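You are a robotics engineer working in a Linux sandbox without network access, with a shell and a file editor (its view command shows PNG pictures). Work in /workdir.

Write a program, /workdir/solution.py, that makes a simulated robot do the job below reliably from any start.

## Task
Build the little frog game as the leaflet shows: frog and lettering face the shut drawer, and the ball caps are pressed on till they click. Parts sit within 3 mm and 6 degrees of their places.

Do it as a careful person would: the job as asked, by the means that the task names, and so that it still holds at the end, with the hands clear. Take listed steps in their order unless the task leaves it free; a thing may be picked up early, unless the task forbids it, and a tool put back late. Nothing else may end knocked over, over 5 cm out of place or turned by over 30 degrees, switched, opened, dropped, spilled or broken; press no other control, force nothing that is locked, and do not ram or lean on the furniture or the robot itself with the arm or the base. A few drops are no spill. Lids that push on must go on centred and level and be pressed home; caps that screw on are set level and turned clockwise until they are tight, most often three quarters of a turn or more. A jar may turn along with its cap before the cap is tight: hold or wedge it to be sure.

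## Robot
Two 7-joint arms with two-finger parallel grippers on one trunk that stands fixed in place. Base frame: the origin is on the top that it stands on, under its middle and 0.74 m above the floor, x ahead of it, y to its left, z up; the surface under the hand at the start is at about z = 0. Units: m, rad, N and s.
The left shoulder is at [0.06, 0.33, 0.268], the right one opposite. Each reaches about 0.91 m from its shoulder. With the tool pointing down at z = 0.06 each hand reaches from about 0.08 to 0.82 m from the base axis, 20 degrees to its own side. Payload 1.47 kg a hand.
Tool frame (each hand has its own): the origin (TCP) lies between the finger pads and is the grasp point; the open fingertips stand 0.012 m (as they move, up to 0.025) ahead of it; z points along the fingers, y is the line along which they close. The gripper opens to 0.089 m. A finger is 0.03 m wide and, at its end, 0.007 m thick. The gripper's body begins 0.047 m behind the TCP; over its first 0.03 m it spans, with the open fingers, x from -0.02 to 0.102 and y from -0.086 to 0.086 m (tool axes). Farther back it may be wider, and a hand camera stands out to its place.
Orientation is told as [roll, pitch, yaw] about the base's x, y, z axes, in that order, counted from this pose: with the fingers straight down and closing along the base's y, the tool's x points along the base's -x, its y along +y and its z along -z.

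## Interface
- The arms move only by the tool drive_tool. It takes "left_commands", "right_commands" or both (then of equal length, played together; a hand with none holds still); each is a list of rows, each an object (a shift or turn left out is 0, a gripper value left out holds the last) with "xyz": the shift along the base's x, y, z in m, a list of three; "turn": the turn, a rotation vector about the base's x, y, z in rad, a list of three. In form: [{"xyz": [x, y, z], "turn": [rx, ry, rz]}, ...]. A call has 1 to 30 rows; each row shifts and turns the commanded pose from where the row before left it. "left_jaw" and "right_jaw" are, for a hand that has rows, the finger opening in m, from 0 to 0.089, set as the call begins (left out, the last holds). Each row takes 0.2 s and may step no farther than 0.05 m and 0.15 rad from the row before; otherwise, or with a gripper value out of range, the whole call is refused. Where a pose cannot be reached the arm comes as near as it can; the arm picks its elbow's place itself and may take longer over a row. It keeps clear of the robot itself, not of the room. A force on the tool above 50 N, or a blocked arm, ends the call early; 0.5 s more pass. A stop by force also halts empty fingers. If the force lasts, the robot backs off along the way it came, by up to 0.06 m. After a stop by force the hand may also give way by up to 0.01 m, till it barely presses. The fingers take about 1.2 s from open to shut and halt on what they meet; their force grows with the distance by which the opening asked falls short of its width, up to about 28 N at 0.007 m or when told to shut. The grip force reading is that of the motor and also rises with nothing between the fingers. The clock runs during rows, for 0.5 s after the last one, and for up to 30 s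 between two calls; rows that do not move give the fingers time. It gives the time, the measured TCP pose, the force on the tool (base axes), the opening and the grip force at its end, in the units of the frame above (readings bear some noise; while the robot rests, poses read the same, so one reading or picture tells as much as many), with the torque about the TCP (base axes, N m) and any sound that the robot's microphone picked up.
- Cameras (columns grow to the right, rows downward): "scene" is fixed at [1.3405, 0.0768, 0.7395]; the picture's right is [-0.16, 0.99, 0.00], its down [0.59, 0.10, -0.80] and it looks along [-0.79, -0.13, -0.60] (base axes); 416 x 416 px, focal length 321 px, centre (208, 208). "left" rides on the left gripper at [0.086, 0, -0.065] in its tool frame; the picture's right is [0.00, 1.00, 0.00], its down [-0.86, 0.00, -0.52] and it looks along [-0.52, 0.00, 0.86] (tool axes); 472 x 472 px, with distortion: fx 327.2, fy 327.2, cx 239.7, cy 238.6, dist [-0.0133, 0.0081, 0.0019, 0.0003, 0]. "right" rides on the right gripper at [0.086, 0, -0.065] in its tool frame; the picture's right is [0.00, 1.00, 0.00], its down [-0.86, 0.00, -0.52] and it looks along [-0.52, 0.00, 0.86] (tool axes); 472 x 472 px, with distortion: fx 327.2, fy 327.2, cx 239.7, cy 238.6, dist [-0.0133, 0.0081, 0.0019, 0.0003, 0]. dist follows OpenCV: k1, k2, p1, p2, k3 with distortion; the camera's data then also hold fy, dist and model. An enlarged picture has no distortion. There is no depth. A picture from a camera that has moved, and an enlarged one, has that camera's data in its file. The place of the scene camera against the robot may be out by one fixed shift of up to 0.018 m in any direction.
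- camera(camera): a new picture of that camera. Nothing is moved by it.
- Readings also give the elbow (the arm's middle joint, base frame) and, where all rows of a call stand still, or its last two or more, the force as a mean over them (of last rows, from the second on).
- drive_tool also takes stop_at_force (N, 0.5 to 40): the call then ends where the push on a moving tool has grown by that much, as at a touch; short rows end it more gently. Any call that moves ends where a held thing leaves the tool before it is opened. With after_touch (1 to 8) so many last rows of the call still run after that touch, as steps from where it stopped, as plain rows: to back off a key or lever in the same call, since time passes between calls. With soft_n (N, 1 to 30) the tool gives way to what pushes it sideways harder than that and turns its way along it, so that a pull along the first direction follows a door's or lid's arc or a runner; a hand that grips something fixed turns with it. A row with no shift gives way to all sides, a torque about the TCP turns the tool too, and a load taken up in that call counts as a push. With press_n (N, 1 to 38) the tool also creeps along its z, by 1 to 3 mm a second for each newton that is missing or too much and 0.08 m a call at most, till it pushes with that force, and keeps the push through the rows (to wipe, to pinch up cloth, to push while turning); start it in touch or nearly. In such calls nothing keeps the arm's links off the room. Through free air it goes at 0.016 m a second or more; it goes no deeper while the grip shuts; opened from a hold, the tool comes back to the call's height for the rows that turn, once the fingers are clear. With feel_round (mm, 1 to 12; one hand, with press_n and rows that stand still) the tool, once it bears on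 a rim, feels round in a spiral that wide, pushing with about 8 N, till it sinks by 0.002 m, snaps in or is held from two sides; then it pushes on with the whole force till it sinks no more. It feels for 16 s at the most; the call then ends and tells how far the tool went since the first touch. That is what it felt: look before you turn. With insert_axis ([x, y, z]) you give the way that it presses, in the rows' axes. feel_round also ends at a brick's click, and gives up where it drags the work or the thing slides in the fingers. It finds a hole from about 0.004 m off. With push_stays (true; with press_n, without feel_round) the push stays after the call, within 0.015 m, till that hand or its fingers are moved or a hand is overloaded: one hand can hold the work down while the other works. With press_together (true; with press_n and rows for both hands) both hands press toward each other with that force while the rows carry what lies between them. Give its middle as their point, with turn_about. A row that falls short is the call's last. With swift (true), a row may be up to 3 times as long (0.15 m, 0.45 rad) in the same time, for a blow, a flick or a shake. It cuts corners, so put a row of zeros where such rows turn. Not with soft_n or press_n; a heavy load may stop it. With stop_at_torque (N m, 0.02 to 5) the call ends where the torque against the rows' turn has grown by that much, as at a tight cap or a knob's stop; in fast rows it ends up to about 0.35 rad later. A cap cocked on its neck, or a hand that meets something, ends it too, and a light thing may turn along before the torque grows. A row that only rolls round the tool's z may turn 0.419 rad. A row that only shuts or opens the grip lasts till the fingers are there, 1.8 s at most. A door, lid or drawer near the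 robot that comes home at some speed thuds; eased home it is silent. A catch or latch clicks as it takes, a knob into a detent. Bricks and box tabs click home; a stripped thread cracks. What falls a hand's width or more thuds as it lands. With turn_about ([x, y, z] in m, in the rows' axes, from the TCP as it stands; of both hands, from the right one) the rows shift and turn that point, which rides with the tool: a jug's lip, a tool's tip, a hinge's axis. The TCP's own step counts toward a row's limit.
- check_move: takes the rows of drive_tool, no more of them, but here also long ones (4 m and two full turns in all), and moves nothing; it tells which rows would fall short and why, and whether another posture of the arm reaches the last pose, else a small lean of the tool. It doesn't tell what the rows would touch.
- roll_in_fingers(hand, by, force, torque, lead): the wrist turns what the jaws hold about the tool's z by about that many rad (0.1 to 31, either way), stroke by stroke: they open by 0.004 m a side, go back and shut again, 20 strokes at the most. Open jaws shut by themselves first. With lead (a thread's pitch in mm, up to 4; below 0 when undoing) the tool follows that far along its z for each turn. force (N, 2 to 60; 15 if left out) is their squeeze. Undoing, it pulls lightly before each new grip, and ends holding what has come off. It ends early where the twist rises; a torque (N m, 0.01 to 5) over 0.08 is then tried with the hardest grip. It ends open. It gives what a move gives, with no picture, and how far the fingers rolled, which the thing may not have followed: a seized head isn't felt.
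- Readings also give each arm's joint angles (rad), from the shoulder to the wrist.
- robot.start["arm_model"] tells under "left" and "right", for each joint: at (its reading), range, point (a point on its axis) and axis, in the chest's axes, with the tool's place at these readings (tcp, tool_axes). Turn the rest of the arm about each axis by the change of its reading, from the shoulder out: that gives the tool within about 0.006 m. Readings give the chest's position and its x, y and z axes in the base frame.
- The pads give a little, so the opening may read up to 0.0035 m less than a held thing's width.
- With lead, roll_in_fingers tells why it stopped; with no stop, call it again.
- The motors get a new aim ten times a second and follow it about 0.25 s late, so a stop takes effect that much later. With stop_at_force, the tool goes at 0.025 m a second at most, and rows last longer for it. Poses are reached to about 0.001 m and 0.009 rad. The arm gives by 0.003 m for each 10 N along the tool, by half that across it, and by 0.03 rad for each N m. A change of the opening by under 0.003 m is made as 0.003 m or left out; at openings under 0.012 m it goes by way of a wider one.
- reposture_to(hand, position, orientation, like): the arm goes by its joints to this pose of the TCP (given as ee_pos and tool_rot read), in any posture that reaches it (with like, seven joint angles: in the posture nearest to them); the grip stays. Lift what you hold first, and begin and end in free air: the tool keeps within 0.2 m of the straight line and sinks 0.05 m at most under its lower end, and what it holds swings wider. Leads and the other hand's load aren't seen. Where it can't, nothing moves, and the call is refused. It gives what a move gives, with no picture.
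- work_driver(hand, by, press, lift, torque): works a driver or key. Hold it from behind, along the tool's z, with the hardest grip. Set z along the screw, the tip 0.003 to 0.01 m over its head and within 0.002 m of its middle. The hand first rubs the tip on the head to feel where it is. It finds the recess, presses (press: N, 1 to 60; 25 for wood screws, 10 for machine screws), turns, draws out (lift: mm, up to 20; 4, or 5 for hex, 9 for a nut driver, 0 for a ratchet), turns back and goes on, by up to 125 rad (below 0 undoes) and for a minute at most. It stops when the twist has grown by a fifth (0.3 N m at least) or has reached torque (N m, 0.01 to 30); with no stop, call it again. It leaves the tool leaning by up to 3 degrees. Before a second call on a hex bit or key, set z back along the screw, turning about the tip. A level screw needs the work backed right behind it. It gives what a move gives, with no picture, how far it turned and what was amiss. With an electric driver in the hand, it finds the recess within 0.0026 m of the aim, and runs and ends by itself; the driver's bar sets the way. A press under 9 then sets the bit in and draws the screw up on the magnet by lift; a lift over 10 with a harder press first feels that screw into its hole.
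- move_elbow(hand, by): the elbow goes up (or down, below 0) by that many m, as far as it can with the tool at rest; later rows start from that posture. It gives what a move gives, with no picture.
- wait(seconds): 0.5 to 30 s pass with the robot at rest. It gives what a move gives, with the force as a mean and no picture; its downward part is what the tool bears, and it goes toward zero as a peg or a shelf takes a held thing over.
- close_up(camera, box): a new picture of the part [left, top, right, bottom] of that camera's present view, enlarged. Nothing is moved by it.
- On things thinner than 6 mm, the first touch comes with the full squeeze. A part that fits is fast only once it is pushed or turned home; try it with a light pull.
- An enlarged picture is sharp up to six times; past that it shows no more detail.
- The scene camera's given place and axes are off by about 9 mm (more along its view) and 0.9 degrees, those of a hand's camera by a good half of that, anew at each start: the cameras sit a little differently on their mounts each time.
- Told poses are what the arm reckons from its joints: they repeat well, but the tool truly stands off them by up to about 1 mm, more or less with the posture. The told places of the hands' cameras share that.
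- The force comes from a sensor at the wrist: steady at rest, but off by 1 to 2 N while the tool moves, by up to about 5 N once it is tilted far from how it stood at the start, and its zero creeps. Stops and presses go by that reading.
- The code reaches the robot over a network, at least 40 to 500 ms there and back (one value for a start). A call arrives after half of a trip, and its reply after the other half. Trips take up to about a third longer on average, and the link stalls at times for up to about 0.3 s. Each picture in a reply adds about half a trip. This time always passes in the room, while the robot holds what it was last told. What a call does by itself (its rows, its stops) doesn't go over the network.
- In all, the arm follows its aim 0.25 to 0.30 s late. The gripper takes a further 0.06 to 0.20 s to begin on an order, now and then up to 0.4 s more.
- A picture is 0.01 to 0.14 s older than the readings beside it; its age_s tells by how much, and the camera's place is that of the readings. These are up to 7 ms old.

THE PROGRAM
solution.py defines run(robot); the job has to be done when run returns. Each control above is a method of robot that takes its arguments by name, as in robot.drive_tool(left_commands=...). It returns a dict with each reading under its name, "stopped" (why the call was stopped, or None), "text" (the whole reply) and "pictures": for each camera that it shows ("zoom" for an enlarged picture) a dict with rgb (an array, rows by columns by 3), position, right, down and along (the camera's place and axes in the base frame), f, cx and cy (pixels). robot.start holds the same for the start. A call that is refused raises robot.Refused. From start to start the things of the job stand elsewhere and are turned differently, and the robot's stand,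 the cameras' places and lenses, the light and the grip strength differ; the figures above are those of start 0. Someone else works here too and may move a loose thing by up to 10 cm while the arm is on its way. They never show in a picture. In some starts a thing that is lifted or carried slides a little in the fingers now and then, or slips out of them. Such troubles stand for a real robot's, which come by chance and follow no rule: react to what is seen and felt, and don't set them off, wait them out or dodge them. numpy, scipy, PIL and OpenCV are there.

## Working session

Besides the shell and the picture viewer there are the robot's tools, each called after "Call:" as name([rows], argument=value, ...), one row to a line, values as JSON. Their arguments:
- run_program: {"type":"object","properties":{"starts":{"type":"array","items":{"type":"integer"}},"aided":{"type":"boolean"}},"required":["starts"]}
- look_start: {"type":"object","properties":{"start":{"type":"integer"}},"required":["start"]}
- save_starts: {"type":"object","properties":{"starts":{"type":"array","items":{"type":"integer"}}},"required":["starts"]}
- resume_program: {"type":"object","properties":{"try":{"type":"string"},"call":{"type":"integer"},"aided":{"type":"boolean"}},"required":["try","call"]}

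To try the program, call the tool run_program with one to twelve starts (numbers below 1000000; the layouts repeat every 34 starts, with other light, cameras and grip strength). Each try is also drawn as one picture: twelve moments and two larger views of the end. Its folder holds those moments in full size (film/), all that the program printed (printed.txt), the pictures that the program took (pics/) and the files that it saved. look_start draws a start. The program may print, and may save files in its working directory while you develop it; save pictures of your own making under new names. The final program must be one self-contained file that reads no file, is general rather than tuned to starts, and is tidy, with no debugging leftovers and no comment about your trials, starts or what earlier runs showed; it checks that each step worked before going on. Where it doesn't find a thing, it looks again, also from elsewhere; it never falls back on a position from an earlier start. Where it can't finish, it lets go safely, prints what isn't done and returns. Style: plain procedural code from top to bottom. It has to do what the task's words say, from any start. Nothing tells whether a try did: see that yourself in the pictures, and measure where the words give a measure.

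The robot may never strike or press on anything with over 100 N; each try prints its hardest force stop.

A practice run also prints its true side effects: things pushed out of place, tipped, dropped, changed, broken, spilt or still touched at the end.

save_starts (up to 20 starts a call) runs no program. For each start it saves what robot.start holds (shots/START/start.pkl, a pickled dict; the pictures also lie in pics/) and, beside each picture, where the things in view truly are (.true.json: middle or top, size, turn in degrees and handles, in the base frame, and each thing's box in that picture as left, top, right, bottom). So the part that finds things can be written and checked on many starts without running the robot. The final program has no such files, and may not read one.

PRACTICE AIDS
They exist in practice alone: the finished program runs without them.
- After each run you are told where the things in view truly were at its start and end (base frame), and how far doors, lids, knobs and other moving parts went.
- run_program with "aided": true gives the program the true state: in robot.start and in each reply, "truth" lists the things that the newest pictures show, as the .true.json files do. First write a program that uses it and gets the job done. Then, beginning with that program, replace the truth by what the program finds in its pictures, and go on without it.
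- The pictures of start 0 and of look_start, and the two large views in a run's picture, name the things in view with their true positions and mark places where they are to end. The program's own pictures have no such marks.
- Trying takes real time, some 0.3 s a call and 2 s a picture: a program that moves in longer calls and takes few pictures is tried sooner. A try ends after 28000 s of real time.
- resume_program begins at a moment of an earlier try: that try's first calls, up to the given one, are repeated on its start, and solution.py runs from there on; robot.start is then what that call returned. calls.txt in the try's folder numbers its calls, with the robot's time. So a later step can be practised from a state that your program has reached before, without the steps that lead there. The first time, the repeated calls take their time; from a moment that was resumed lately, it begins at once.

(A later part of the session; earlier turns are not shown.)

```bash
cd /workdir; cat src/30_vision.py
```

```text
# ---------------------------------------------------------------- seeing

MOUNT = {'right': np.eye(4), 'scene': np.eye(4)}  # where each camera truly is, seen from its told place
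GREY = {}  # how a plain grey looks in each camera


def told_eye(picture):
    axes = np.array([picture['right'], picture['down'], picture['along']]).T
    return frame(axes, 1000 * np.asarray(picture['position']))


def table_grey(picture):
    """The commonest colour of the table's top ahead of the robot, as logarithms."""
    seen = carry(inv(told_eye(picture)), level_grid((450, -200, 0), 300, 8).reshape(-1, 3))
    pixels = ([picture['cx'], picture['cy']] + picture['f'] * seen[:, :2] / seen[:, 2:]).astype(int)
    pixels = pixels[(seen[:, 2] > 0) & (pixels.min(1) >= 0) & (pixels.max(1) < len(picture['rgb']))]
    logs = np.log(picture['rgb'][pixels[:, 1], pixels[:, 0]] + 4.0)
    tint = logs - logs.mean(1, keepdims=True)
    near = np.ones(len(logs), bool)
    for _ in range(5):
        distance = norm(tint - np.median(tint[near], 0), axis=1)
        near = distance < max(0.1, np.quantile(distance, 0.2))
    return np.median(tint[near], 0) + np.median(logs[near])


def colour_masks(logs):
    """For each colour of the models, how much each pixel looks like it, from 0 to 1."""
    warm, lemon, light = logs[..., 0] - logs[..., 1], logs[..., 1] - logs[..., 2], logs.max(2)
    masks = dict(red=ramp(warm - 0.6 * np.maximum(lemon, 0), 0.27, 0.5),
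                 yellow=ramp(lemon - abs(warm - 0.2), 0.42, 0.66),
                 frog=ramp(np.minimum(-1.4 * warm, lemon), 0.26, 0.44),
                 blue=ramp(-lemon, 0.25, 0.45))
    plain = 1 - np.max(list(masks.values()), 0)
    masks['wood'] = plain * ramp(np.minimum(warm, lemon), 0.07, 0.19)
    masks['green'] = plain * ramp(np.minimum(-warm, lemon + 0.15), 0.08, 0.2)
    plain = plain - masks['wood'] - masks['green']
    masks['hole'] = ramp(-light, -0.55, 0.55)
    masks['cream'] = plain * ramp(light, -0.3, 0.5)
    masks['black'] = (1 - masks['green']) * np.minimum(1, plain + masks['wood'] * 0.5) * ramp(-light, 0.15, 0.75)
    return {colour: mask.astype(np.float32) for colour, mask in masks.items()}


def view_of(picture, camera, screens):
    """A picture made ready for matching; the screens are the hand, the arm and the load as they stood."""
    rgb = cv2.GaussianBlur(picture['rgb'].astype(np.float32), (0, 0), 0.8)
    return dict(camera=camera, told=told_eye(picture), f=picture['f'], screens=screens, rgb=rgb, size=len(rgb),
                centre=np.array([picture['cx'], picture['cy']]) - 0.5,
                masks=colour_masks(np.log(rgb + 4) - GREY[camera]))


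def eye_of(view):
    return view['told'] @ MOUNT[view['camera']]


def project(view, points, eye=None):
    seen = carry(inv(eye_of(view) if eye is None else eye), points)
    return view['centre'] + view['f'] * seen[..., :2] / np.maximum(seen[..., 2:], 1)


def rays(view, pixels):
    eye = eye_of(view)
    return eye[:3, 3], unit(np.c_[(pixels - view['centre']) / view['f'], np.ones(len(pixels))] @ eye[:3, :3].T)


def on_level(origin, directions, height):
    return origin + directions * ((height - origin[2]) / np.minimum(directions[:, 2], -1e-3))[:, None]


def first_hits(origin, directions, bodies):
    """For each ray, how far it goes and the number of the piece that it meets (-1 for none)."""
    reach, which = np.full(len(directions), np.inf), np.full(len(directions), -1)
    number = 0
    for body in bodies:
        start, ways = carry(inv(body['pose']), origin), directions @ body['pose'][:3, :3]
        for piece in body['pieces']:
            offset = piece['middle'] - start
            near = np.flatnonzero(offset @ offset - np.maximum(ways @ offset, 0) ** 2 < piece['radius'] ** 2)
            if len(near):
                slopes = ways[near] @ piece['planes'][:, :3].T + 1e-12
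                steps = -(piece['planes'][:, :3] @ start + piece['planes'][:, 3]) / slopes
                enter = np.where(slopes < 0, steps, -np.inf).max(1)
                hit = (enter > 0) & (enter < np.where(slopes > 0, steps, np.inf).min(1)) & (enter < reach[near])
                reach[near[hit]], which[near[hit]] = enter[hit], number
            number += 1
    return reach, which


def colours_of(bodies):
    return np.array([piece['colour'] for body in bodies for piece in body['pieces']] + [''])


def rim_of(view, body, piece, spacing):
    """Points on the outline of one piece as the camera sees it, with their outward normals in the picture."""
    pixels = project(view, carry(body['pose'], piece['corners']))
    ring = cv2.convexHull(pixels.astype(np.float32), returnPoints=False)[:, 0]
    ring = np.r_[ring, ring[0]]
    sides = np.diff(pixels[ring], axis=0)
    lengths = norm(sides, axis=1)
    marks = np.r_[0, np.cumsum(np.maximum(lengths / spacing, np.clip(lengths / 3 - 1, 1e-9, 3)).clip(0, 100))]
    places = np.linspace(0, marks[-1], max(8, int(marks[-1])), endpoint=False) + marks[-1] / 997
    side = np.minimum(np.searchsorted(marks, places) - 1, len(sides) - 1)
    share = ((places - marks[side]) / np.diff(marks)[side])[:, None]
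    points = piece['corners'][ring[side]] * (1 - share) + piece['corners'][ring[side + 1]] * share
    return points, unit(sides[side, ::-1] * [1, -1])


def outline(view, body, others):
    """The points of a body that the view should show as a change of colour."""
    span = np.ptp(project(view, corners_of(body)), axis=0).max()
    spacing = np.clip(span / 45, 1.5, 9)
    eye = eye_of(view)
    parts = [(number, *rim_of(view, body, piece, spacing)) for number, piece in enumerate(body['pieces'])
             if piece['colour'] in view['masks'] and carry(inv(eye) @ body['pose'], piece['corners'])[:, 2].min() > 5]
    if not parts:
        return np.zeros((0, 3)), np.zeros((0, 2)), np.zeros(0, str)
    numbers = np.concatenate([np.full(len(points), number) for number, points, _ in parts])
    points, normals = (np.vstack([part[k] for part in parts]) for k in (1, 2))
    places = carry(body['pose'], points)
    pixels = project(view, places)
    bodies = [body] + view['screens'] + others
    colours = colours_of(bodies)
    inner = first_hits(*rays(view, pixels - 1.5 * normals), bodies)[1]
    reach, outer = first_hits(*rays(view, pixels + 2.5 * normals), bodies)
    own, beside = colours[numbers], colours[outer]
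    good = (inner == numbers) & (beside != own) & (pixels.min(1) > 4) & (pixels.max(1) < view['size'] - 5)
    good &= (reach > norm(places - eye[:3, 3], axis=1) - 12) | ((outer < len(body['pieces'])) & (outer >= 0))
    good &= ~((own == 'black') & np.isin(beside, ('hand', 'hole', 'green')))
    wall = ((project(view, places - 12 * Z_AXIS) - pixels) * normals).sum(1)
    good &= (own != 'hole') | (wall > 0) | (wall < -14)
    return points[good], normals[good], own[good]


def sample(image, pixels):
    pixels = pixels.astype(np.float32)
    return cv2.remap(image, pixels[..., 0], pixels[..., 1], cv2.INTER_LINEAR, borderMode=cv2.BORDER_REPLICATE)


def match_edges(view, body, others, reach):
    """Looks across the outline, up to reach mm to each side, for the edges that belong to it."""
    points, normals, colours = outline(view, body, others)
    if len(points) == 0:
        return None
    places = carry(body['pose'], points)
    pixels = project(view, places)
    grain = carry(inv(eye_of(view)), places)[:, 2] / view['f']
    half = int(np.clip(reach / np.median(grain), 2, 150)) + 3
    steps = np.arange(-half, half + 1.0)
    line = pixels[:, None] + steps[:, None] * normals[:, None]
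    rgb, mask = sample(view['rgb'], line), np.zeros(line.shape[:2])
    for colour in set(colours):
        mask[colours == colour] = sample(view['masks'][colour], line[colours == colour])
    slope = norm(rgb[:, 2:] - rgb[:, :-2], axis=2)[:, 1:-1]
    fall = np.maximum(mask[:, :-4] - mask[:, 4:], 0)
    merit = np.sqrt(slope) * fall * (1 - 0.5 * abs(steps[2:-2]) / half)
    rows, best = np.arange(len(points)), merit[:, 1:-1].argmax(1) + 1
    found = fall[rows, best] > 0.15
    best = np.clip(best + np.array([slope[rows, best + k] for k in (-1, 0, 1)]).argmax(0) - 1, 1, slope.shape[1] - 2)
    before, peak, after = (slope[rows, best + k] for k in (-1, 0, 1))
    offset = steps[2:-2][best] + np.clip(0.5 * (before - after) / np.minimum(before - 2 * peak + after, -1e-6), -1, 1)
    return dict(view=view, points=points[found], normals=normals[found], grain=grain[found], total=len(points),
                pixels=(pixels + offset[:, None] * normals)[found])


def misses(match, pose, eye=None):
    """How far, in mm, each found edge lies outside the outline of a body at this pose."""
    pixels = project(match['view'], carry(pose, match['points']), eye)
    return ((match['pixels'] - pixels) * match['normals']).sum(1) * match['grain']


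def robust_step(errors, slopes, scales, priors, values):
    """Least squares that plays down outliers, with every unknown drawn toward zero by its prior."""
    for widen in (4, 2, 1, 1, 1):
        weights = 1 / (1 + ((errors + slopes @ values) / (scales * widen)) ** 2) ** 2 / scales ** 2
        values = np.linalg.solve(slopes.T @ (slopes * weights[:, None]) + np.diag(1 / np.square(priors)),
                                 -slopes.T @ (errors * weights))
    return values


def fit(body, views, others, reach, leeway, axes=None, slack=0.0):
    """Moves a body onto its edges in the views.

    leeway tells how freely it may shift along and turn about each of the axes (those of the base if none
    are given), and slack how far each view as a whole may be off. The result carries the share of the
    outline that was found in place, as its score.
    """
    body = dict(body, score=0.0, matches=[])
    pivot = frame(np.eye(3) if axes is None else axes[:3, :3], extent(body)[0])
    start, six = inv(pivot) @ body['pose'], np.zeros(6)
    nudges = np.array([0.1] * 3 + [0.001] * 3)
    for band in np.geomspace(reach, 0.8, 3 + int(np.log2(reach))):
        matches = [match_edges(view, body, others, band) for view in views]
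        matches = [match for match in matches if match and len(match['points']) > 5]
        if not matches:
            return dict(body, matches=[])
        errors, slopes, scales = [], [], []
        for k, match in enumerate(matches):
            error = misses(match, body['pose'])
            slope = np.zeros((len(error), 6 + 3 * len(matches)))
            for i, nudge in enumerate(np.diag(nudges)):
                slope[:, i] = (misses(match, pivot @ twist(six + nudge) @ start) - error) / nudges[i]
            slope[:, 6 + 3 * k:9 + 3 * k] = np.c_[match['normals'], match['grain']]
            errors.append(error - slope[:, :6] @ six)
            slopes.append(slope)
            scales.append(np.maximum(match['grain'] * 1.2, band / 3))
        priors = np.r_[leeway, [slack + 1e-3, slack + 1e-3, 0.5] * len(matches)]
        errors, slopes, scales = np.concatenate(errors), np.vstack(slopes), np.concatenate(scales)
        now = np.r_[six, np.zeros(3 * len(matches))]
        values = robust_step(errors, slopes, scales, priors, now)
        six = values[:6]
        body['pose'] = pivot @ twist(six) @ start
    close = abs(errors + slopes @ values) < np.maximum(2 * scales, 0.6)
    return dict(body, matches=matches, score=close.sum() / (sum(match['total'] for match in matches) + 5))


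def best_fit(body, views, others, trials, axes=None, slack=0.0):
    """Fits with each (reach, leeway) in turn; a later, freer fit counts only where it is clearly better."""
    fits = [fit(body, views, others, reach, leeway, axes, slack) for reach, leeway in trials]
    return fits[np.argmax([found['score'] - 0.075 * rank for rank, found in enumerate(fits)])]
```

```bash
cd /workdir; cat src/40_search.py src/60_survey.py
```

```text
# ---------------------------------------------------------------- searching

WORKPLACE = (450.0, -150.0)
MARKS = {'case': 'green', 'drawer': 'wood', 'board rack': 'yellow', 'peg rack': 'blue', 'frog': 'frog', 'wheel': 'red', 'cap': 'red',
         'bridge': 'blue', 'post': 'black', 'back': 'yellow', 'side': 'yellow'}
UPS = {'cap': [X_AXIS, Z_AXIS], 'post': [X_AXIS, Y_AXIS], 'bridge': [Y_AXIS, -Y_AXIS]}  # what points up in a part at rest, if not its z
LATTICE = [unit(np.array(up, float)) for up in itertools.product((0, 1, -1), repeat=3) if any(up)]


def resting(kind, up):
    """The pose of a thing that rests on the table with that direction up and its middle over the origin."""
    turn = frame(Rotation.align_vectors([Z_AXIS], [up])[0].as_matrix(), (0, 0, 0))
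    corners = corners_of(body_of(kind, turn))
    return shift(*-(corners.min(0) + corners.max(0))[:2] / 2, 0 if kind == 'case' else -corners[:, 2].min()) @ turn


def tumbles(kind):
    """What may point up in a part that has fallen, less the directions that look the same."""
    if kind == 'cap':
        return [up for up in LATTICE if up[0] >= 0 and up[1] == 0]
    return [up for up in LATTICE if kind in ('frog', 'side') or tuple(up[:2]) >= (0, 0)]


def turned(poses, yaws=range(0, 360, 12)):
    """Each of the poses, turned about the upright by each of these degrees."""
    return [flat(0, 0, yaw * DEG) @ pose for pose in poses for yaw in yaws]


def centred(body):
    """The pose of a body moved till its middle is over the origin."""
    return shift(*-extent(body)[0][:2]) @ body['pose']


def footing(points, ground):
    """The height and the colour of what a thing would lie on at each of the points."""
    origin = np.array([*WORKPLACE, 1e6])
    ways = unit(points.reshape(-1, 3) * [1, 1, 0] - origin)
    reach, which = first_hits(origin, ways, ground)
    return np.maximum(0, origin[2] + reach * ways[:, 2]).reshape(points.shape[:-1]), colours_of(ground)[which]


def rectified(view, grid, colours, others):
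    """Where a view has a free sight of the points of a level grid, and its masks of the colours there."""
    eye = eye_of(view)
    pixels, ways = project(view, grid), (grid - eye[:3, 3]).reshape(-1, 3)
    bodies = others + view['screens']
    reach, which = first_hits(eye[:3, 3], unit(ways), bodies)
    alike = colours + ['paper'] + (['hole', 'green', 'steel'] if 'black' in colours else [])
    free = (reach > norm(ways, axis=1)) & ~np.isin(colours_of(bodies)[which], alike) & (ways @ eye[:3, 2] > 0)
    free = ndimage.binary_erosion(free.reshape(grid.shape[:2]), border_value=1) & (pixels.min(2) > 0) & (pixels.max(2) < view['size'] - 1)
    blur = max(0.3, 0.4 * norm(grid[0, 1] - grid[0, 0]) * view['f'] / norm(ways, axis=1).mean())
    masks = {colour: cv2.GaussianBlur(ramp(view['masks'][colour], 0.5, 0.85), (0, 0), blur) for colour in colours}
    return free.astype(np.float32), {colour: free * sample(mask, pixels) for colour, mask in masks.items()}


def out_of_shade(view):
    """The view with black counted by how much darker than its surroundings it is, so that a shadow doesn't hide a black part."""
    light, eye = np.log(view['rgb'].max(2) + 4), eye_of(view)
    cells = int(np.clip(view['size'] / view['f'] * eye[2, 3] / max(0.3, -eye[2, 2]) / 5.5, 11, 200))
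    usual = ndimage.median_filter(cv2.resize(light, (cells, cells), interpolation=cv2.INTER_AREA), 11)
    darker = cv2.resize(cv2.GaussianBlur(usual, (0, 0), 1.5), light.shape, interpolation=cv2.INTER_CUBIC) - light
    black = cv2.GaussianBlur(view['masks']['black'], (0, 0), 1.5) * np.maximum(0, darker + 0.25) / 0.7
    return dict(view, masks=dict(view['masks'], black=black))


def spots(kind, views, others, count, ground=(), least=0.004):
    """The places on the table, or on the things of the ground, where the views best agree on the colour of this kind of thing."""
    middle, radius = extent(filled(kind, resting(kind, UPS.get(kind, [Z_AXIS])[0])))
    step = 5.0 if radius < 60 else 10.0
    grid = level_grid((*WORKPLACE, min(middle[2], 35)), 600, step)
    grid[..., 2] += footing(grid, ground)[0]
    seen, votes = np.full(grid.shape[:2], 0.4), np.zeros(grid.shape[:2])
    for view in map(out_of_shade, views) if kind == 'post' else views:
        free, masks = rectified(view, grid, [MARKS[kind]], others)
        weight = ramp(-unit(grid - eye_of(view)[:3, 3])[..., 2], 0.3, 0.7)
        seen, votes = seen + free * weight, votes + masks[MARKS[kind]] * weight
    share = ndimage.gaussian_filter((votes / seen) ** 2, 0.4 * radius / step)
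    peaks = np.argwhere((share == ndimage.maximum_filter(share, int(radius / step) | 1)) & (share > least))
    return [grid[i, j] for i, j in sorted(peaks, key=lambda peak: -share[tuple(peak)])[:count]]


def guesses(kind, views, others, near, reach, starts):
    """Slides the thing's picture, in each of the starting poses, over the views; gives (overlap, pose), the best first."""
    model = filled(kind, starts[0])
    middle, radius = extent(model)
    middle, step = np.r_[near[:2], min(middle[2], corners_of(model)[:, 2].min() + DECK)], radius / 13
    colours = sorted(set(colours_of([model])) & set(views[0]['masks']))
    numbers = np.array([colours.index(colour) if colour in colours else -1 for colour in colours_of([model])])
    sights = []
    for view in views:
        origin = eye_of(view)[:3, 3]
        window = level_grid(middle, 1.15 * radius / max(0.5, unit(origin - middle)[2]), step)
        free, masks = rectified(view, level_grid(middle, (len(window) // 2 + int(reach / step) + 0.5) * step, step), colours, others)
        if free.mean() > 0.15:
            sights.append((origin, unit(window.reshape(-1, 3) - origin), len(window), free, masks, np.max(list(masks.values()), 0)))
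    found = []
    for start in starts if sights else []:
        pose = shift(*middle[:2]) @ start
        common, total = 0, 0
        for origin, ways, size, free, masks, coloured in sights:
            which = first_hits(origin, ways, [dict(model, pose=pose)])[1].reshape(size, size)
            slide = lambda image, shape: cv2.matchTemplate(image.astype(np.float32), shape.astype(np.float32), cv2.TM_CCORR)
            common = common + sum(slide(masks[colour], numbers[which] == k) for k, colour in enumerate(colours))
            total = total + slide(0.1 + 0.9 * free, numbers[which] >= 0) + slide(coloured, ndimage.binary_dilation(which >= 0, iterations=3))
        overlap = 2 * common / (total + 1)
        cell = np.array(np.unravel_index(overlap.argmax(), overlap.shape))
        found.append((overlap.max(), shift(*(cell - len(overlap) // 2) * step) @ pose))
    return sorted(found, key=lambda guess: -guess[0])


def clearest(views, others, middle, radius, count):
    """The views that show a place best."""
    def worth(view):
        sight = eye_of(view)[:3, 3] - middle
        free = rectified(view, level_grid(middle, radius, radius / 4), [], others)[0]
        return free.mean() ** 2 * view['f'] * sight[2] / (sight @ sight)
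    worths = np.array([worth(view) for view in views])
    return [views[k] for k in np.argsort(-worths)[:count] if worths[k] >= 0.3 * worths.max()]


def on_table(reach):
    """The leeway of a thing that rests on the table."""
    return reach, reach, 0.2, 0.001, 0.001, 0.2


def locate(kind, views, others, near, reach, starts=None, fallen=False):
    """The best fit of this kind of thing within reach of a place; its merit joins outline and colours."""
    starts = starts or turned([resting(kind, up) for up in UPS.get(kind, [Z_AXIS])])
    model = filled(kind, starts[0])
    middle, radius = extent(model)
    band, views = max(4, radius / 7), clearest(views, others, np.r_[near[:2], middle[2]], radius, 3)
    views = [out_of_shade(view) for view in views] if kind == 'post' else views
    leeway, tries = ((8, 8, 8, 0.3, 0.3, 0.3), 12) if fallen else (on_table(band), 4)

    def fitted(pose, overlap, band):
        body = fit(dict(model, pose=pose), views, others, band, leeway, slack=0.3)
        shown = min(1, sum(match['total'] for match in body['matches']) / 160) if fallen else 1
        return dict(body, overlap=overlap, merit=(overlap + body['score'] * shown) / 2)

    best, tried = dict(model, merit=0.0, score=0.0, overlap=0.0), []
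    for overlap, pose in guesses(kind, views, others, near, reach, starts):
        if len(tried) == tries or overlap < 0.2 or overlap + 1 < 2 * best['merit']:
            break
        if all(norm(turn_between(pose, other)) > 0.7 for other in tried):
            tried.append(pose)
            best = max(best, fitted(pose, overlap, band * (1 + fallen)), key=lambda each: each['merit'])
    for pose in turned([centred(best)], (-28, -14, 14, 28)) if fallen and tried and best['score'] < 0.85 else []:
        best = max(best, fitted(shift(*extent(best)[0][:2]) @ pose, best['overlap'], band), key=lambda each: each['merit'])
    return best


# ---------------------------------------------------------------- surveying the table

FREE = (8, 8, 8, 0.02, 0.02, 0.05)
REACHES = {'case': 130, 'drawer': 80, 'board rack': 90, 'peg rack': 110, 'back': 60, 'side': 60}  # from a spot of colour to the middle
# Where the hand looks over the table from: bearing and distance from the shoulder, and which way it faces from that bearing.
SWEEP = [(-5, 520, -115), (15, 400, -140), (15, 540, -30), (50, 480, 100),
         (75, 430, 40), (35, 560, -60), (30, 330, 170), (-20, 400, 60), (0, 600, 30), (40, 400, -100)]


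def upright(x, y, z, heading):
    """The tool pointing down, with its camera looking along the heading."""
    return flat(x, y, heading, z) @ DOWN


def azimuth(place):
    return np.arctan2(*(place[:2] - ARM['shoulder'][:2])[::-1])


def lookout(place, turn):
    """A pose high up from which the hand's camera sees a place, facing that many degrees from the arm's own way."""
    heading = azimuth(place) + turn * DEG
    return raised(upright(*carry(flat(*place[:2], heading), (-90, 0, 310)), heading), CRUISE)


def sweep_poses():
    return [upright(*carry(flat(*ARM['shoulder'][:2], bearing * DEG), (radius, 0, 400)), (bearing + turn) * DEG)
            for bearing, radius, turn in SWEEP]


def visits(poses):
    """Takes the hand to each of the poses in turn; an empty hand leaves out those that it can't get to."""
    for pose in poses:
        try:
            travel(pose, None if ARM['held'] else 89)
        except Failed:
            if ARM['held']:
                raise
        else:
            yield pose


def close_views(middle, radius):
    """Enlarged views of a place, from three sides and from the scene camera."""
    views = [look('right', middle, radius) for _ in visits(lookout(middle, turn) for turn in (60, 180, 300))]
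    return views + [look('scene', middle, radius)]


def calibrate(camera, fits, pose, leeway):
    """Finds how the camera truly sits from fits of the case in single views; gives the case's pose and the worst misfit."""
    matches = [body['matches'][0] for body in fits]
    mount = MOUNT[camera]
    priors = np.r_[[12 if camera == 'scene' else 5] * 3, [0.012] * 3, leeway, ([0.3] * 3 + [0.001] * 3) * len(fits)]

    def errors(values):
        sixes = (values * priors).reshape(-1, 6)
        eyes = [match['view']['told'] @ twist(slop) @ mount @ twist(sixes[0]) for match, slop in zip(matches, sixes[2:])]
        pixels = [misses(match, pose @ twist(sixes[1]), eye) / match['grain'] for match, eye in zip(matches, eyes)]
        return np.concatenate([np.arcsinh(np.concatenate(pixels)), values])

    values = optimize.least_squares(errors, np.zeros(len(priors)), max_nfev=40).x
    sixes = (values * priors).reshape(-1, 6)
    MOUNT[camera] = mount @ twist(sixes[0])
    return pose @ twist(sixes[1]), abs(values[12:]).max()


def best_spot(kind, views, others):
    found = [locate(kind, views, others, spot, REACHES.get(kind, 30)) for spot in spots(kind, views, others, 3)]
    return max(found, key=lambda body: body['merit'], default=dict(merit=0))


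def calibrate_hand(case):
    """Looks at the case from all round. Gives the views, or None if they don't agree on its place."""
    views, fits = [], []
    for turn, aside in ((60, 0), (180, 80), (180, -80), (300, 0)):
        heading = azimuth(case['pose'][:3, 3]) + turn * DEG
        travel(upright(*carry(flat(*case['pose'][:2, 3], heading), (-70, aside, 280)), heading), jaw=89)
        views.append(look())
        if not fits:
            case = locate('case', views, [], case['pose'][:3, 3], 160)
        fits.append(fit(case, views[-1:], [], 20, FREE))
        if fits[-1]['score'] < 0.7:
            return None
    pose, misfit = calibrate('right', fits, case['pose'], (10, 10, 0.15, 0.0005, 0.0005, 0.05))
    if misfit > 5:
        MOUNT['right'] = np.eye(4)
        return None
    WORLD['case'] = body_of('case', flat(*pose[:2, 3], yaw_of(pose)))
    return views


def calibrate_scene():
    case = WORLD['case']
    for zoom in (1.8, 1.05):
        middle, radius = extent(case)
        view = look('scene', middle, zoom * radius)
        seen = case
        if zoom > 1.5:
            seen = locate('case', [view], [], middle, 80)
            seen['pose'] = flat(*seen['pose'][:2, 3], yaw_of(case['pose']))
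        seen = fit(seen, [view], others_than('case'), 10, (20, 20, 20, 0.02, 0.02, 0.03))
        if seen['score'] > 0.5:
            calibrate('scene', [seen], case['pose'], [0.01] * 3 + [1e-4] * 3)


def stereo_points(views):
    """Places of the features that pairs of views share."""
    finder = cv2.SIFT_create(contrastThreshold=0.02)
    features = [finder.detectAndCompute(view['rgb'].mean(2).astype(np.uint8), None) for view in views]
    points = [np.zeros((0, 3))]
    for i, j in itertools.combinations(range(len(views)), 2):
        if min(len(features[i][0]), len(features[j][0])) < 2:
            continue
        pairs = [a for a, b in cv2.BFMatcher().knnMatch(features[i][1], features[j][1], k=2) if a.distance < 0.8 * b.distance]
        first, one = rays(views[i], np.array([features[i][0][a.queryIdx].pt for a in pairs]).reshape(-1, 2))
        second, two = rays(views[j], np.array([features[j][0][a.trainIdx].pt for a in pairs]).reshape(-1, 2))
        across = np.cross(one, two)
        depth = (np.cross(second - first, two) * across).sum(1) / ((across ** 2).sum(1) + 1e-9)
        good = (abs(unit(across) @ (second - first)) < 2.5) & (norm(across, axis=1) > 0.12) & (depth > 100) & (depth < 900)
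        points.append((first + one * depth[:, None])[good])
    return np.vstack(points)


def find_leaflet(views):
    """The leaflet is the leaning plane that holds the most features."""
    points = stereo_points(views)
    points = points[(points[:, 2] > 20) & (points[:, 2] < 270)]
    best = np.zeros(0, bool), None
    for yaw in np.arange(360) * DEG if len(points) else []:
        backs = points @ [-np.sin(yaw), np.cos(yaw), -LEAN]
        near = abs(backs - backs[:, None]) < 4
        if near.sum(1).max() > best[0].sum():
            best = near[near.sum(1).argmax()], yaw
    if best[0].sum() > 50 and np.ptp(points[best[0], 2]) > 100:
        along, back, up = carry(flat(0, 0, -best[1]), points[best[0]]).T
        slope, foot = np.polyfit(along, back - LEAN * up, 1)
        middle = np.quantile(along, [0.01, 0.99]).mean()
        WORLD['leaflet'] = body_of('leaflet', flat(0, 0, best[1]) @ flat(middle, foot + slope * middle, slope))


def find_things(views):
    """Adds what is still unknown and is seen in the views to the world."""
    if 'leaflet' not in WORLD:
        find_leaflet(views)
    for kind in ('drawer', 'board rack', 'peg rack', 'frog'):
        body = best_spot(kind, views, others_than()) if kind not in WORLD else dict(merit=0)
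        if body['merit'] > 0.5:
            WORLD[kind] = body_of(kind, body['pose'])
            for part, slot in SLOTS.get(kind, []):
                WORLD[new_name(part)] = dict(body_of(part, body['pose'] @ slot), base=kind, seat=slot, rack=kind, slot=slot)
    reds = [max((locate(kind, views, others_than(), spot, 20) for kind in ('cap', 'wheel')), key=lambda body: body['merit'])
            for spot in spots('cap', views, others_than(), 6)]
    for body in sorted(reds, key=lambda body: -body['merit']):
        if body['merit'] > 0.5 and new_name(body['kind']) and all(norm(extent(body)[0] - extent(other)[0]) > 22 for other in others_than()):
            WORLD[new_name(body['kind'])] = body_of(body['kind'], body['pose'])


def new_name(kind):
    return next((name for name in PARTS if name.split()[0] == kind and name not in WORLD), None)


def find_case():
    """Finds the case and, by it, how the cameras sit. Gives the hand's views of it."""
    for pose in sweep_poses()[:5]:
        case = best_spot('case', [look('scene'), look()], others_than())
        views = calibrate_hand(case) if case['merit'] > 0.4 else None
        if views:
            calibrate_scene()
            return views
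        travel(pose)
    raise Failed('the case was not found')


def survey():
    park_left_arm()
    views = find_case()
    for count, _ in enumerate(visits(sweep_poses()), 1):
        views.append(look())
        if count >= 4 and count % 2 == 0:
            find_things(views)
            if all(name in WORLD for name in PARTS + ['leaflet']):
                return
    missing = [name for name in PARTS if name not in WORLD]
    if missing:
        raise Failed('not found: ' + ', '.join(missing))


def ground_for(name):
    """The things that a part may come to lie on."""
    return [WORLD[base] for base in ('case', 'drawer', 'peg rack', 'board rack') if base != name]


def examine(name, spot):
    """Looks closely at a place for a part that may lie there any way up, or as it last stood."""
    kind, reach = WORLD[name]['kind'], REACHES.get(WORLD[name]['kind'], 25)
    rests = [shift(z=footing(spot, ground_for(name))[0]) @ resting(kind, up) for up in UPS.get(kind, []) + tumbles(kind)]
    starts = turned(rests, range(0, 360, 15)) + [centred(WORLD[name])]
    return locate(kind, close_views(spot, extent(WORLD[name])[1] + reach + 10), others_than(name), spot, reach, starts, fallen=True)


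def find_again(name):
    """Looks for a thing that isn't where it was: round its last place first, then all over the table."""
    kind, near = WORLD[name]['kind'], extent(WORLD[name])[0] * [1, 1, 0]
    others, views, tried, best = others_than(name, *contents(name)), [], [], dict(merit=0)
    for _ in visits([lookout(near, turn) for turn in (120, 240, 40)] + [raised(pose, CRUISE) for pose in sweep_poses()]):
        views += [look()] + ([look('scene', near, 330)] if len(views) < 3 else [])
        if name in PARTS[1:]:
            fresh = [spot for spot in spots(kind, views, others, 12, ground_for(name), 0.05) if all(norm(spot - old) > 20 for old in tried)]
            tried += fresh[:1]
            body = examine(name, fresh[0]) if fresh else dict(merit=0)
        else:
            body = best_spot(kind, views, others)
        best = max(best, body, key=lambda each: each['merit'])
        if best['merit'] > (0.62 if len(views) < 7 or kind == 'post' else 0.5):
            WORLD[name].update(base=None, lost=False, searches=0)
            move_base(name, best['pose'])
            return
    WORLD[name].update(lost=name in PARTS, searches=WORLD[name].get('searches', 0) + 1)
    raise Failed(f'the {name} was not found again')
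```

```bash
cd /workdir; cat src/50_motion.py
```

```text
# ---------------------------------------------------------------- moving

class Failed(Exception):
    """A step didn't work out."""


ARM = {}  # the robot, its last reading, the tool's pose, and the part in the hand with its pose in the tool's frame
SKINS = {kind: skin(pieces, np.clip(extent(body_of(kind, np.eye(4)))[1] / 35, 2.5, 8)) for kind, pieces in PIECES.items()}
DOWN = spin(PI * Y_AXIS)
LENS_PLACE = (86.3, 0, -64.7)  # of the hand's camera, in the tool's frame; the tool's readings have a steady offset from it
CRUISE = 215.0  # what is carried this high passes over everything but the leaflet


def note(reading):
    axes = Rotation.from_euler('xyz', reading['right_tool_rot']).as_matrix() @ DOWN[:3, :3]
    ARM.update(reading=reading, tool=frame(axes, 1000 * np.array(reading['right_ee_pos']) + ARM['offset']),
               width=1000 * reading['right_width'], force=np.array(reading['right_force']))
    ARM['heard'] += reading.get('heard') or ''
    return reading['stopped']


def forward(joints, side='right'):
    """Tool poses for rows of joint angles, with the direction of each joint's axis and a point on it."""
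    model = ARM['start']['arm_model'][side]
    poses = np.tile(shift(*1000 * np.array(ARM['start']['chest position'])), (len(joints), 1, 1))
    axes, points = [], []
    for axis, point, angles in zip(unit(np.array(model['axis'])), 1000 * np.array(model['point']), (np.array(joints) - model['at']).T):
        axes.append(poses[:, :3, :3] @ axis)
        points.append(poses[:, :3, :3] @ point + poses[:, :3, 3])
        cross = np.cross(np.eye(3), axis)
        step = np.tile(np.eye(4), (len(joints), 1, 1))
        step[:, :3, :3] += np.multiply.outer(np.sin(angles), cross) + np.multiply.outer(1 - np.cos(angles), cross @ cross)
        step[:, :3, 3] = point - step[:, :3, :3] @ point
        poses = poses @ step
    return poses @ frame(np.transpose(model['tool_axes']), 1000 * np.array(model['tcp'])), np.stack(axes, 1), np.stack(points, 1)


def postures(poses):
    """For each of the tool poses: the joint angles with the elbow up, their room to the limits, and the joints' places."""
    poses = np.array(poses)
    joints = np.tile([0, 0.2, 0, 1.5, 0, 1.3, 0], (len(poses), 1))
    joints[:, 0] = np.arctan2(*(poses[:, :2, 3] - ARM['shoulder'][:2]).T[::-1])
    roll = forward(joints)[0][:, :3, :3].transpose(0, 2, 1) @ poses[:, :3, :3]
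    joints[:, 6] = np.arctan2(roll[:, 1, 0] - roll[:, 0, 1], roll[:, 0, 0] + roll[:, 1, 1])
    for _ in range(14):
        now, axes, points = forward(joints)
        turn = now[:, :3, :3].transpose(0, 2, 1), poses[:, :3, :3].transpose(0, 2, 1)
        error = np.c_[(poses - now)[:, :3, 3] / 300, np.cross(*turn).sum(1) / 2]
        slopes = np.concatenate([np.cross(axes, now[:, None, :3, 3] - points) / 300, axes], 2)
        slopes[:, 2] = 0
        step = (slopes @ np.linalg.solve(slopes.transpose(0, 2, 1) @ slopes + 1e-4 * np.eye(6), error[..., None]))[..., 0]
        joints += step / np.maximum(1, 2 * abs(step).max(1, keepdims=True))
    joints[:, 6] = (joints[:, 6] + PI) % (2 * PI) - PI
    low, high = np.array(ARM['start']['arm_model']['right']['range']).T
    low = np.maximum(low + 0.08, [-9, -9, -9, 0.68, -2.2, 0.2, -9])
    high = np.minimum(high - 0.08, [9, 9, 9, 9, 2.2, 2.4, 9])
    room = np.minimum(joints - low, high - joints).min(1)
    return joints, np.where(norm(error, axis=1) < 0.002, room, -1), points


def others_than(*names):
    """The things whose places are known, less these and what the hand holds."""
    return [body for name, body in WORLD.items() if name not in names and name != ARM['held'] and not body.get('lost')]


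def obstacles(*left_out):
    """Points on all other things, the highest first."""
    points = np.vstack([carry(body['pose'], SKINS[body['kind']]) for body in others_than(*left_out)])
    return points[np.argsort(-points[:, 2])]


def above(points, height):
    return points[:bisect.bisect(points, -height, key=lambda point: -point[2])]


def box_gap(points, pose, low, high, limit):
    """The least distance from the points to any of the boxes, counted up to the limit."""
    local = (points - pose[:3, 3]) @ pose[:3, :3]
    for axis in (1, 0, 2):
        local = local[(local[:, axis] > low[:, axis].min() - limit) & (local[:, axis] < high[:, axis].max() + limit)]
    local = local[:, None]
    return np.sqrt((np.maximum(np.maximum(low - local, local - high), 0) ** 2).sum(2).min(initial=limit ** 2))


def arm_gap(points, chain):
    """The least distance from the arm's links to the points."""
    chain = np.vstack([(chain[0] + chain[3]) / 2, chain[[3, 4, 6]]])
    points = above(points, chain[:, 2].min() - 80)[::3]
    points = points[norm(points[:, :2] - ARM['shoulder'][:2], axis=1) > 70]
    gaps = [norm(points - a - np.outer(np.clip((points - a) @ (b - a) / norm(b - a) ** 2, 0, 1), b - a), axis=1).min(initial=999)
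            for a, b in zip(chain, chain[1:])]
    return min(*gaps, *chain[:, 2]) - 58


def gap_at(points, pose, chain, boxes, limit):
    """The gap that the boxes at this pose and the arm keep from the points, counted up to the limit."""
    return min(box_gap(above(points, lowest(pose, *boxes) - limit), pose, *boxes, limit), arm_gap(points, chain))


def moving_boxes():
    """The boxes of the hand, and one round what it holds."""
    low, high = hand_boxes(ARM['width'])
    if ARM['held']:
        corners = corners_of(dict(WORLD[ARM['held']], pose=ARM['hold']))
        low, high = np.vstack([low, corners.min(0)]), np.vstack([high, corners.max(0)])
    return low, high


def lowest(poses, low, high):
    """The height of the lowest corner of the boxes, at each of the poses."""
    ups = np.array(poses)[..., 2, None, :3]
    return np.minimum(ups * low, ups * high).sum(-1).min(-1) + np.array(poses)[..., 2, 3]


def drive(poses, pace=45.0, **options):
    """Takes the tool through the poses, by at most pace mm a row. Gives the reason if it was stopped."""
    rows, last = [], ARM['tool']
    for pose in poses:
        move, turn = pose[:3, 3] - last[:3, 3], turn_between(last, pose)
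        count = int(max(norm(move), norm(turn) * 320) / pace) + 1
        rows += [dict(xyz=(move / count / 1000).tolist(), turn=(turn / count).tolist())] * count
        last = pose
    for first in range(0, len(rows), 30):
        if note(ARM['robot'].drive_tool(right_commands=rows[first:first + 30], **options)):
            break
    return ARM['reading']['stopped']


def stay(rows=2, **options):
    return note(ARM['robot'].drive_tool(right_commands=[{}] * rows, **options))


def set_jaw(width):
    stay(2, right_jaw=float(np.clip(width, 0, 89)) / 1000)
    for _ in range(4):
        before = ARM['width']
        stay(1)
        if abs(ARM['width'] - before) < 0.3:
            break


def raised(pose, height):
    """The pose lifted till all of the hand is at that height, and drawn in as far as the arm's reach asks."""
    pose = shift(z=max(0, height - lowest(pose, *moving_boxes()))) @ pose
    inward = unit((ARM['shoulder'] - pose[:3, 3]) * [1, 1, 0])
    options = [shift(*inward * step) @ pose for step in (0, 15, 30, 50, 75, 100, 140, 180, -30, -60, -100)]
    return options[np.argmax(postures(options)[1] > -0.06)]


def route(stations):
    """For each leg between the stations, the poses along which the joints turn evenly, and the joints' places."""
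    joints = postures(stations)[0]
    roll = ARM['reading']['right_joint angles'][6]
    ends = np.where(np.arange(len(joints)) < len(joints) / 2, roll, joints[-1, 6])
    joints[:, 6] += 2 * PI * np.round((ends - joints[:, 6]) / (2 * PI))
    legs = []
    for start, goal, first, last in zip(stations, stations[1:], joints, joints[1:]):
        count = int(max(abs(last - first).max() / 0.06, norm(goal[:3, 3] - start[:3, 3]) / 20)) + 1
        poses, _, chains = forward(np.linspace(first, last, count + 1)[1:])
        line = np.linspace(start[:3, 3], goal[:3, 3], count + 1)[1:]
        straight = slice(0 if norm(goal[:2, 3] - start[:2, 3]) < 190 else 2, 3)
        poses[:, straight, 3] = line[:, straight]
        poses[-1] = goal
        legs.append((list(poses), list(chains)))
    return legs


def thinned(poses):
    """As few of the poses as rows of full length need."""
    kept = [ARM['tool']]
    for pose, following in zip(poses, poses[1:]):
        if norm(following[:3, 3] - kept[-1][:3, 3]) > 44 or norm(turn_between(kept[-1], following)) > 0.137:
            kept.append(pose)
    return kept[1:] + poses[-1:]


def lowered(poses, points, boxes):
    """The poses of a route, let down as far as there is room, so that a part that slips doesn't fall far."""
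    needs = []
    for pose in poses[:-1]:
        options = [shift(z=-depth) @ pose for depth in np.arange(0, max(1, lowest(pose, *boxes) - 40), 20)]
        clear = itertools.takewhile(lambda each: each[1] > -0.06 and gap_at(points, each[0], each[2], boxes, 30) > 27,
                                    zip(options, *postures(options)[1:]))
        needs.append(min((option[2, 3] for option, _, _ in clear), default=pose[2, 3]))
    needs = ndimage.grey_dilation(needs + [poses[-1][2, 3]], structure=np.minimum(0, 50 - 25 * abs(np.arange(-8, 9))), mode='nearest')
    return [shift(z=min(0, need - pose[2, 3])) @ pose for need, pose in zip(needs, poses)]


def free_route(goal):
    """A way to the goal that keeps clear of everything: the poses up and over, and those down."""
    points, boxes, start = obstacles(), moving_boxes(), ARM['tool']
    near = norm(goal[:2, 3] - start[:2, 3]) < 30 and norm(turn_between(start, goal)) < 0.35
    best = -np.inf, None, None
    for pull, height in [(0, 0)] * int(near) + list(itertools.product((0, 0.5, 0.9), (CRUISE, CRUISE + 50, CRUISE + 100))):
        first, last = raised(start, height), raised(goal, height)
        detour = [raised(shift(*pull * (WORKPLACE - pose[:2, 3])) @ pose, height) for pose in (first, last) if pull]
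        legs = route([start, first, *detour, last, goal])
        poses, chains = (sum((leg[k] for leg in legs), []) for k in (0, 1))
        gaps = np.array([gap_at(points, pose, chain, boxes, 30) for pose, chain in zip(poses, chains)])
        ends = np.minimum(*(norm(np.array(poses)[:, :3, 3] - end[:3, 3], axis=1) for end in (start, goal)))
        margin = (gaps - np.clip(ends / 12 - 1, 0.5, 18)).min()
        if margin > best[0] + 2 * bool(pull) and (not pull or postures(detour)[1].min() > -0.06):
            best = margin, poses, len(legs[-1][0])
        if best[0] >= 0:
            break
    margin, poses, down = best
    if margin < -15:
        raise Failed('there is no free way for the hand')
    if ARM['held'] and extent(held_body())[1] < 60:
        poses = lowered(poses, points, boxes)
    return poses[:-down], poses[-down:]


def travel(goal, jaw=None):
    """Takes the tool through free air to the goal: up, over, and gently down."""
    options = {} if jaw is None else dict(right_jaw=jaw / 1000)
    for _ in range(3):
        over, down = free_route(goal)
        stopped = None if all(at(pose) for pose in over) else drive(thinned(over), **options)
        if not stopped and not at(goal):
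            straighten()
            stopped = drive(thinned(down), stop_at_force=10, **options)
        if stopped and 'blocked' not in stopped:
            raise Failed(f'the hand was {stopped}')
        straighten()
        if at(goal):
            if jaw is not None and abs(ARM['width'] - jaw) > 2:
                set_jaw(jaw)
            return
    raise Failed('the hand did not arrive')


def at(pose):
    return norm(pose[:3, 3] - ARM['tool'][:3, 3]) < 3 and norm(turn_between(pose, ARM['tool'])) < 0.03


def reposture(side, joints):
    pose = forward([joints], side)[0][0]
    angles = Rotation.from_matrix((pose @ DOWN)[:3, :3]).as_euler('xyz')
    note(ARM['robot'].reposture_to(hand=side, position=(pose[:3, 3] / 1000).tolist(), orientation=angles.tolist(), like=list(joints)))


def straighten():
    """The elbow wanders off to a side as the arm follows rows; this brings it back."""
    joints, room, chain = (each[0] for each in postures([ARM['tool']]))
    if norm(1000 * np.array(ARM['reading']['right_elbow']) - chain[3]) > 30:
        note(ARM['robot'].move_elbow(hand='right', by=0.3))
    if abs(ARM['reading']['right_joint angles'][2]) > 0.7 and room > 0:
        poses, _, chains = forward(np.linspace(ARM['reading']['right_joint angles'], joints, 8))
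        points, boxes = obstacles(), moving_boxes()
        if min(min(gap_at(points, pose, links, boxes, 70), lowest(pose, *boxes)) for pose, links in zip(poses, chains)) > 60:
            with contextlib.suppress(ARM['robot'].Refused):
                reposture('right', joints.tolist())


def park_left_arm():
    for swing in (-0.9, -1.6, -2.3):
        reposture('left', [swing, 0.35, 0, 0.9, 0, 1.5, -1])


def held_body():
    return body_of(WORLD[ARM['held']]['kind'], ARM['tool'] @ ARM['hold'])


def look(camera='right', middle=None, radius=None):
    """A new view, enlarged round a ball if one is given."""
    lens = ARM['start']['pictures'][camera]
    size = len(lens['rgb'])
    centre, half = np.full(2, size / 2), size / 2
    if middle is not None:
        eye = ARM['tool'] @ ARM['lens'] if camera == 'right' else told_eye(lens)
        spot = carry(inv(eye @ MOUNT[camera]), middle)
        depth = max(spot[2], 1)
        half = np.clip(lens['f'] * radius * norm(spot) / depth ** 2, size / 12, size / 2)
        centre = np.clip([lens['cx'], lens['cy']] + lens['f'] * spot[:2] / depth, half, size - half)
    left, top, side = int(centre[0] - half), int(centre[1] - half), int(2 * half)
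    reply = ARM['robot'].close_up(camera=camera, box=[left, top, left + side, top + side])
    picture = reply['pictures']['zoom']
    ARM['heard'] += reply.get('heard') or ''
    if camera == 'right':
        ARM['tool'] = told_eye(picture) @ inv(ARM['lens'])
    screens = [hand_body(ARM['tool'], ARM['width'])]
    if camera == 'scene':
        screens.append(arm_body(forward([ARM['reading']['right_joint angles']])[2][0], ARM['tool']))
    return view_of(picture, camera, screens + ([held_body()] if ARM['held'] else []))


def begin(robot):
    ARM.update(robot=robot, start=robot.start, held=None, hold=None, heard='', used=[])
    poses, _, points = forward([robot.start['arm_model']['right']['at']])
    eye = told_eye(robot.start['pictures']['right'])
    lens = frame((inv(poses[0]) @ eye)[:3, :3], LENS_PLACE)
    ARM.update(shoulder=points[0, 0], lens=lens, offset=(eye @ inv(lens) - poses[0])[:3, 3])
    note(robot.start)
    WORLD.clear()
    WORLD['robot'] = body_of('robot', np.eye(4))
    for camera in MOUNT:
        MOUNT[camera] = np.eye(4)
        GREY[camera] = table_grey(robot.start['pictures'][camera])
```

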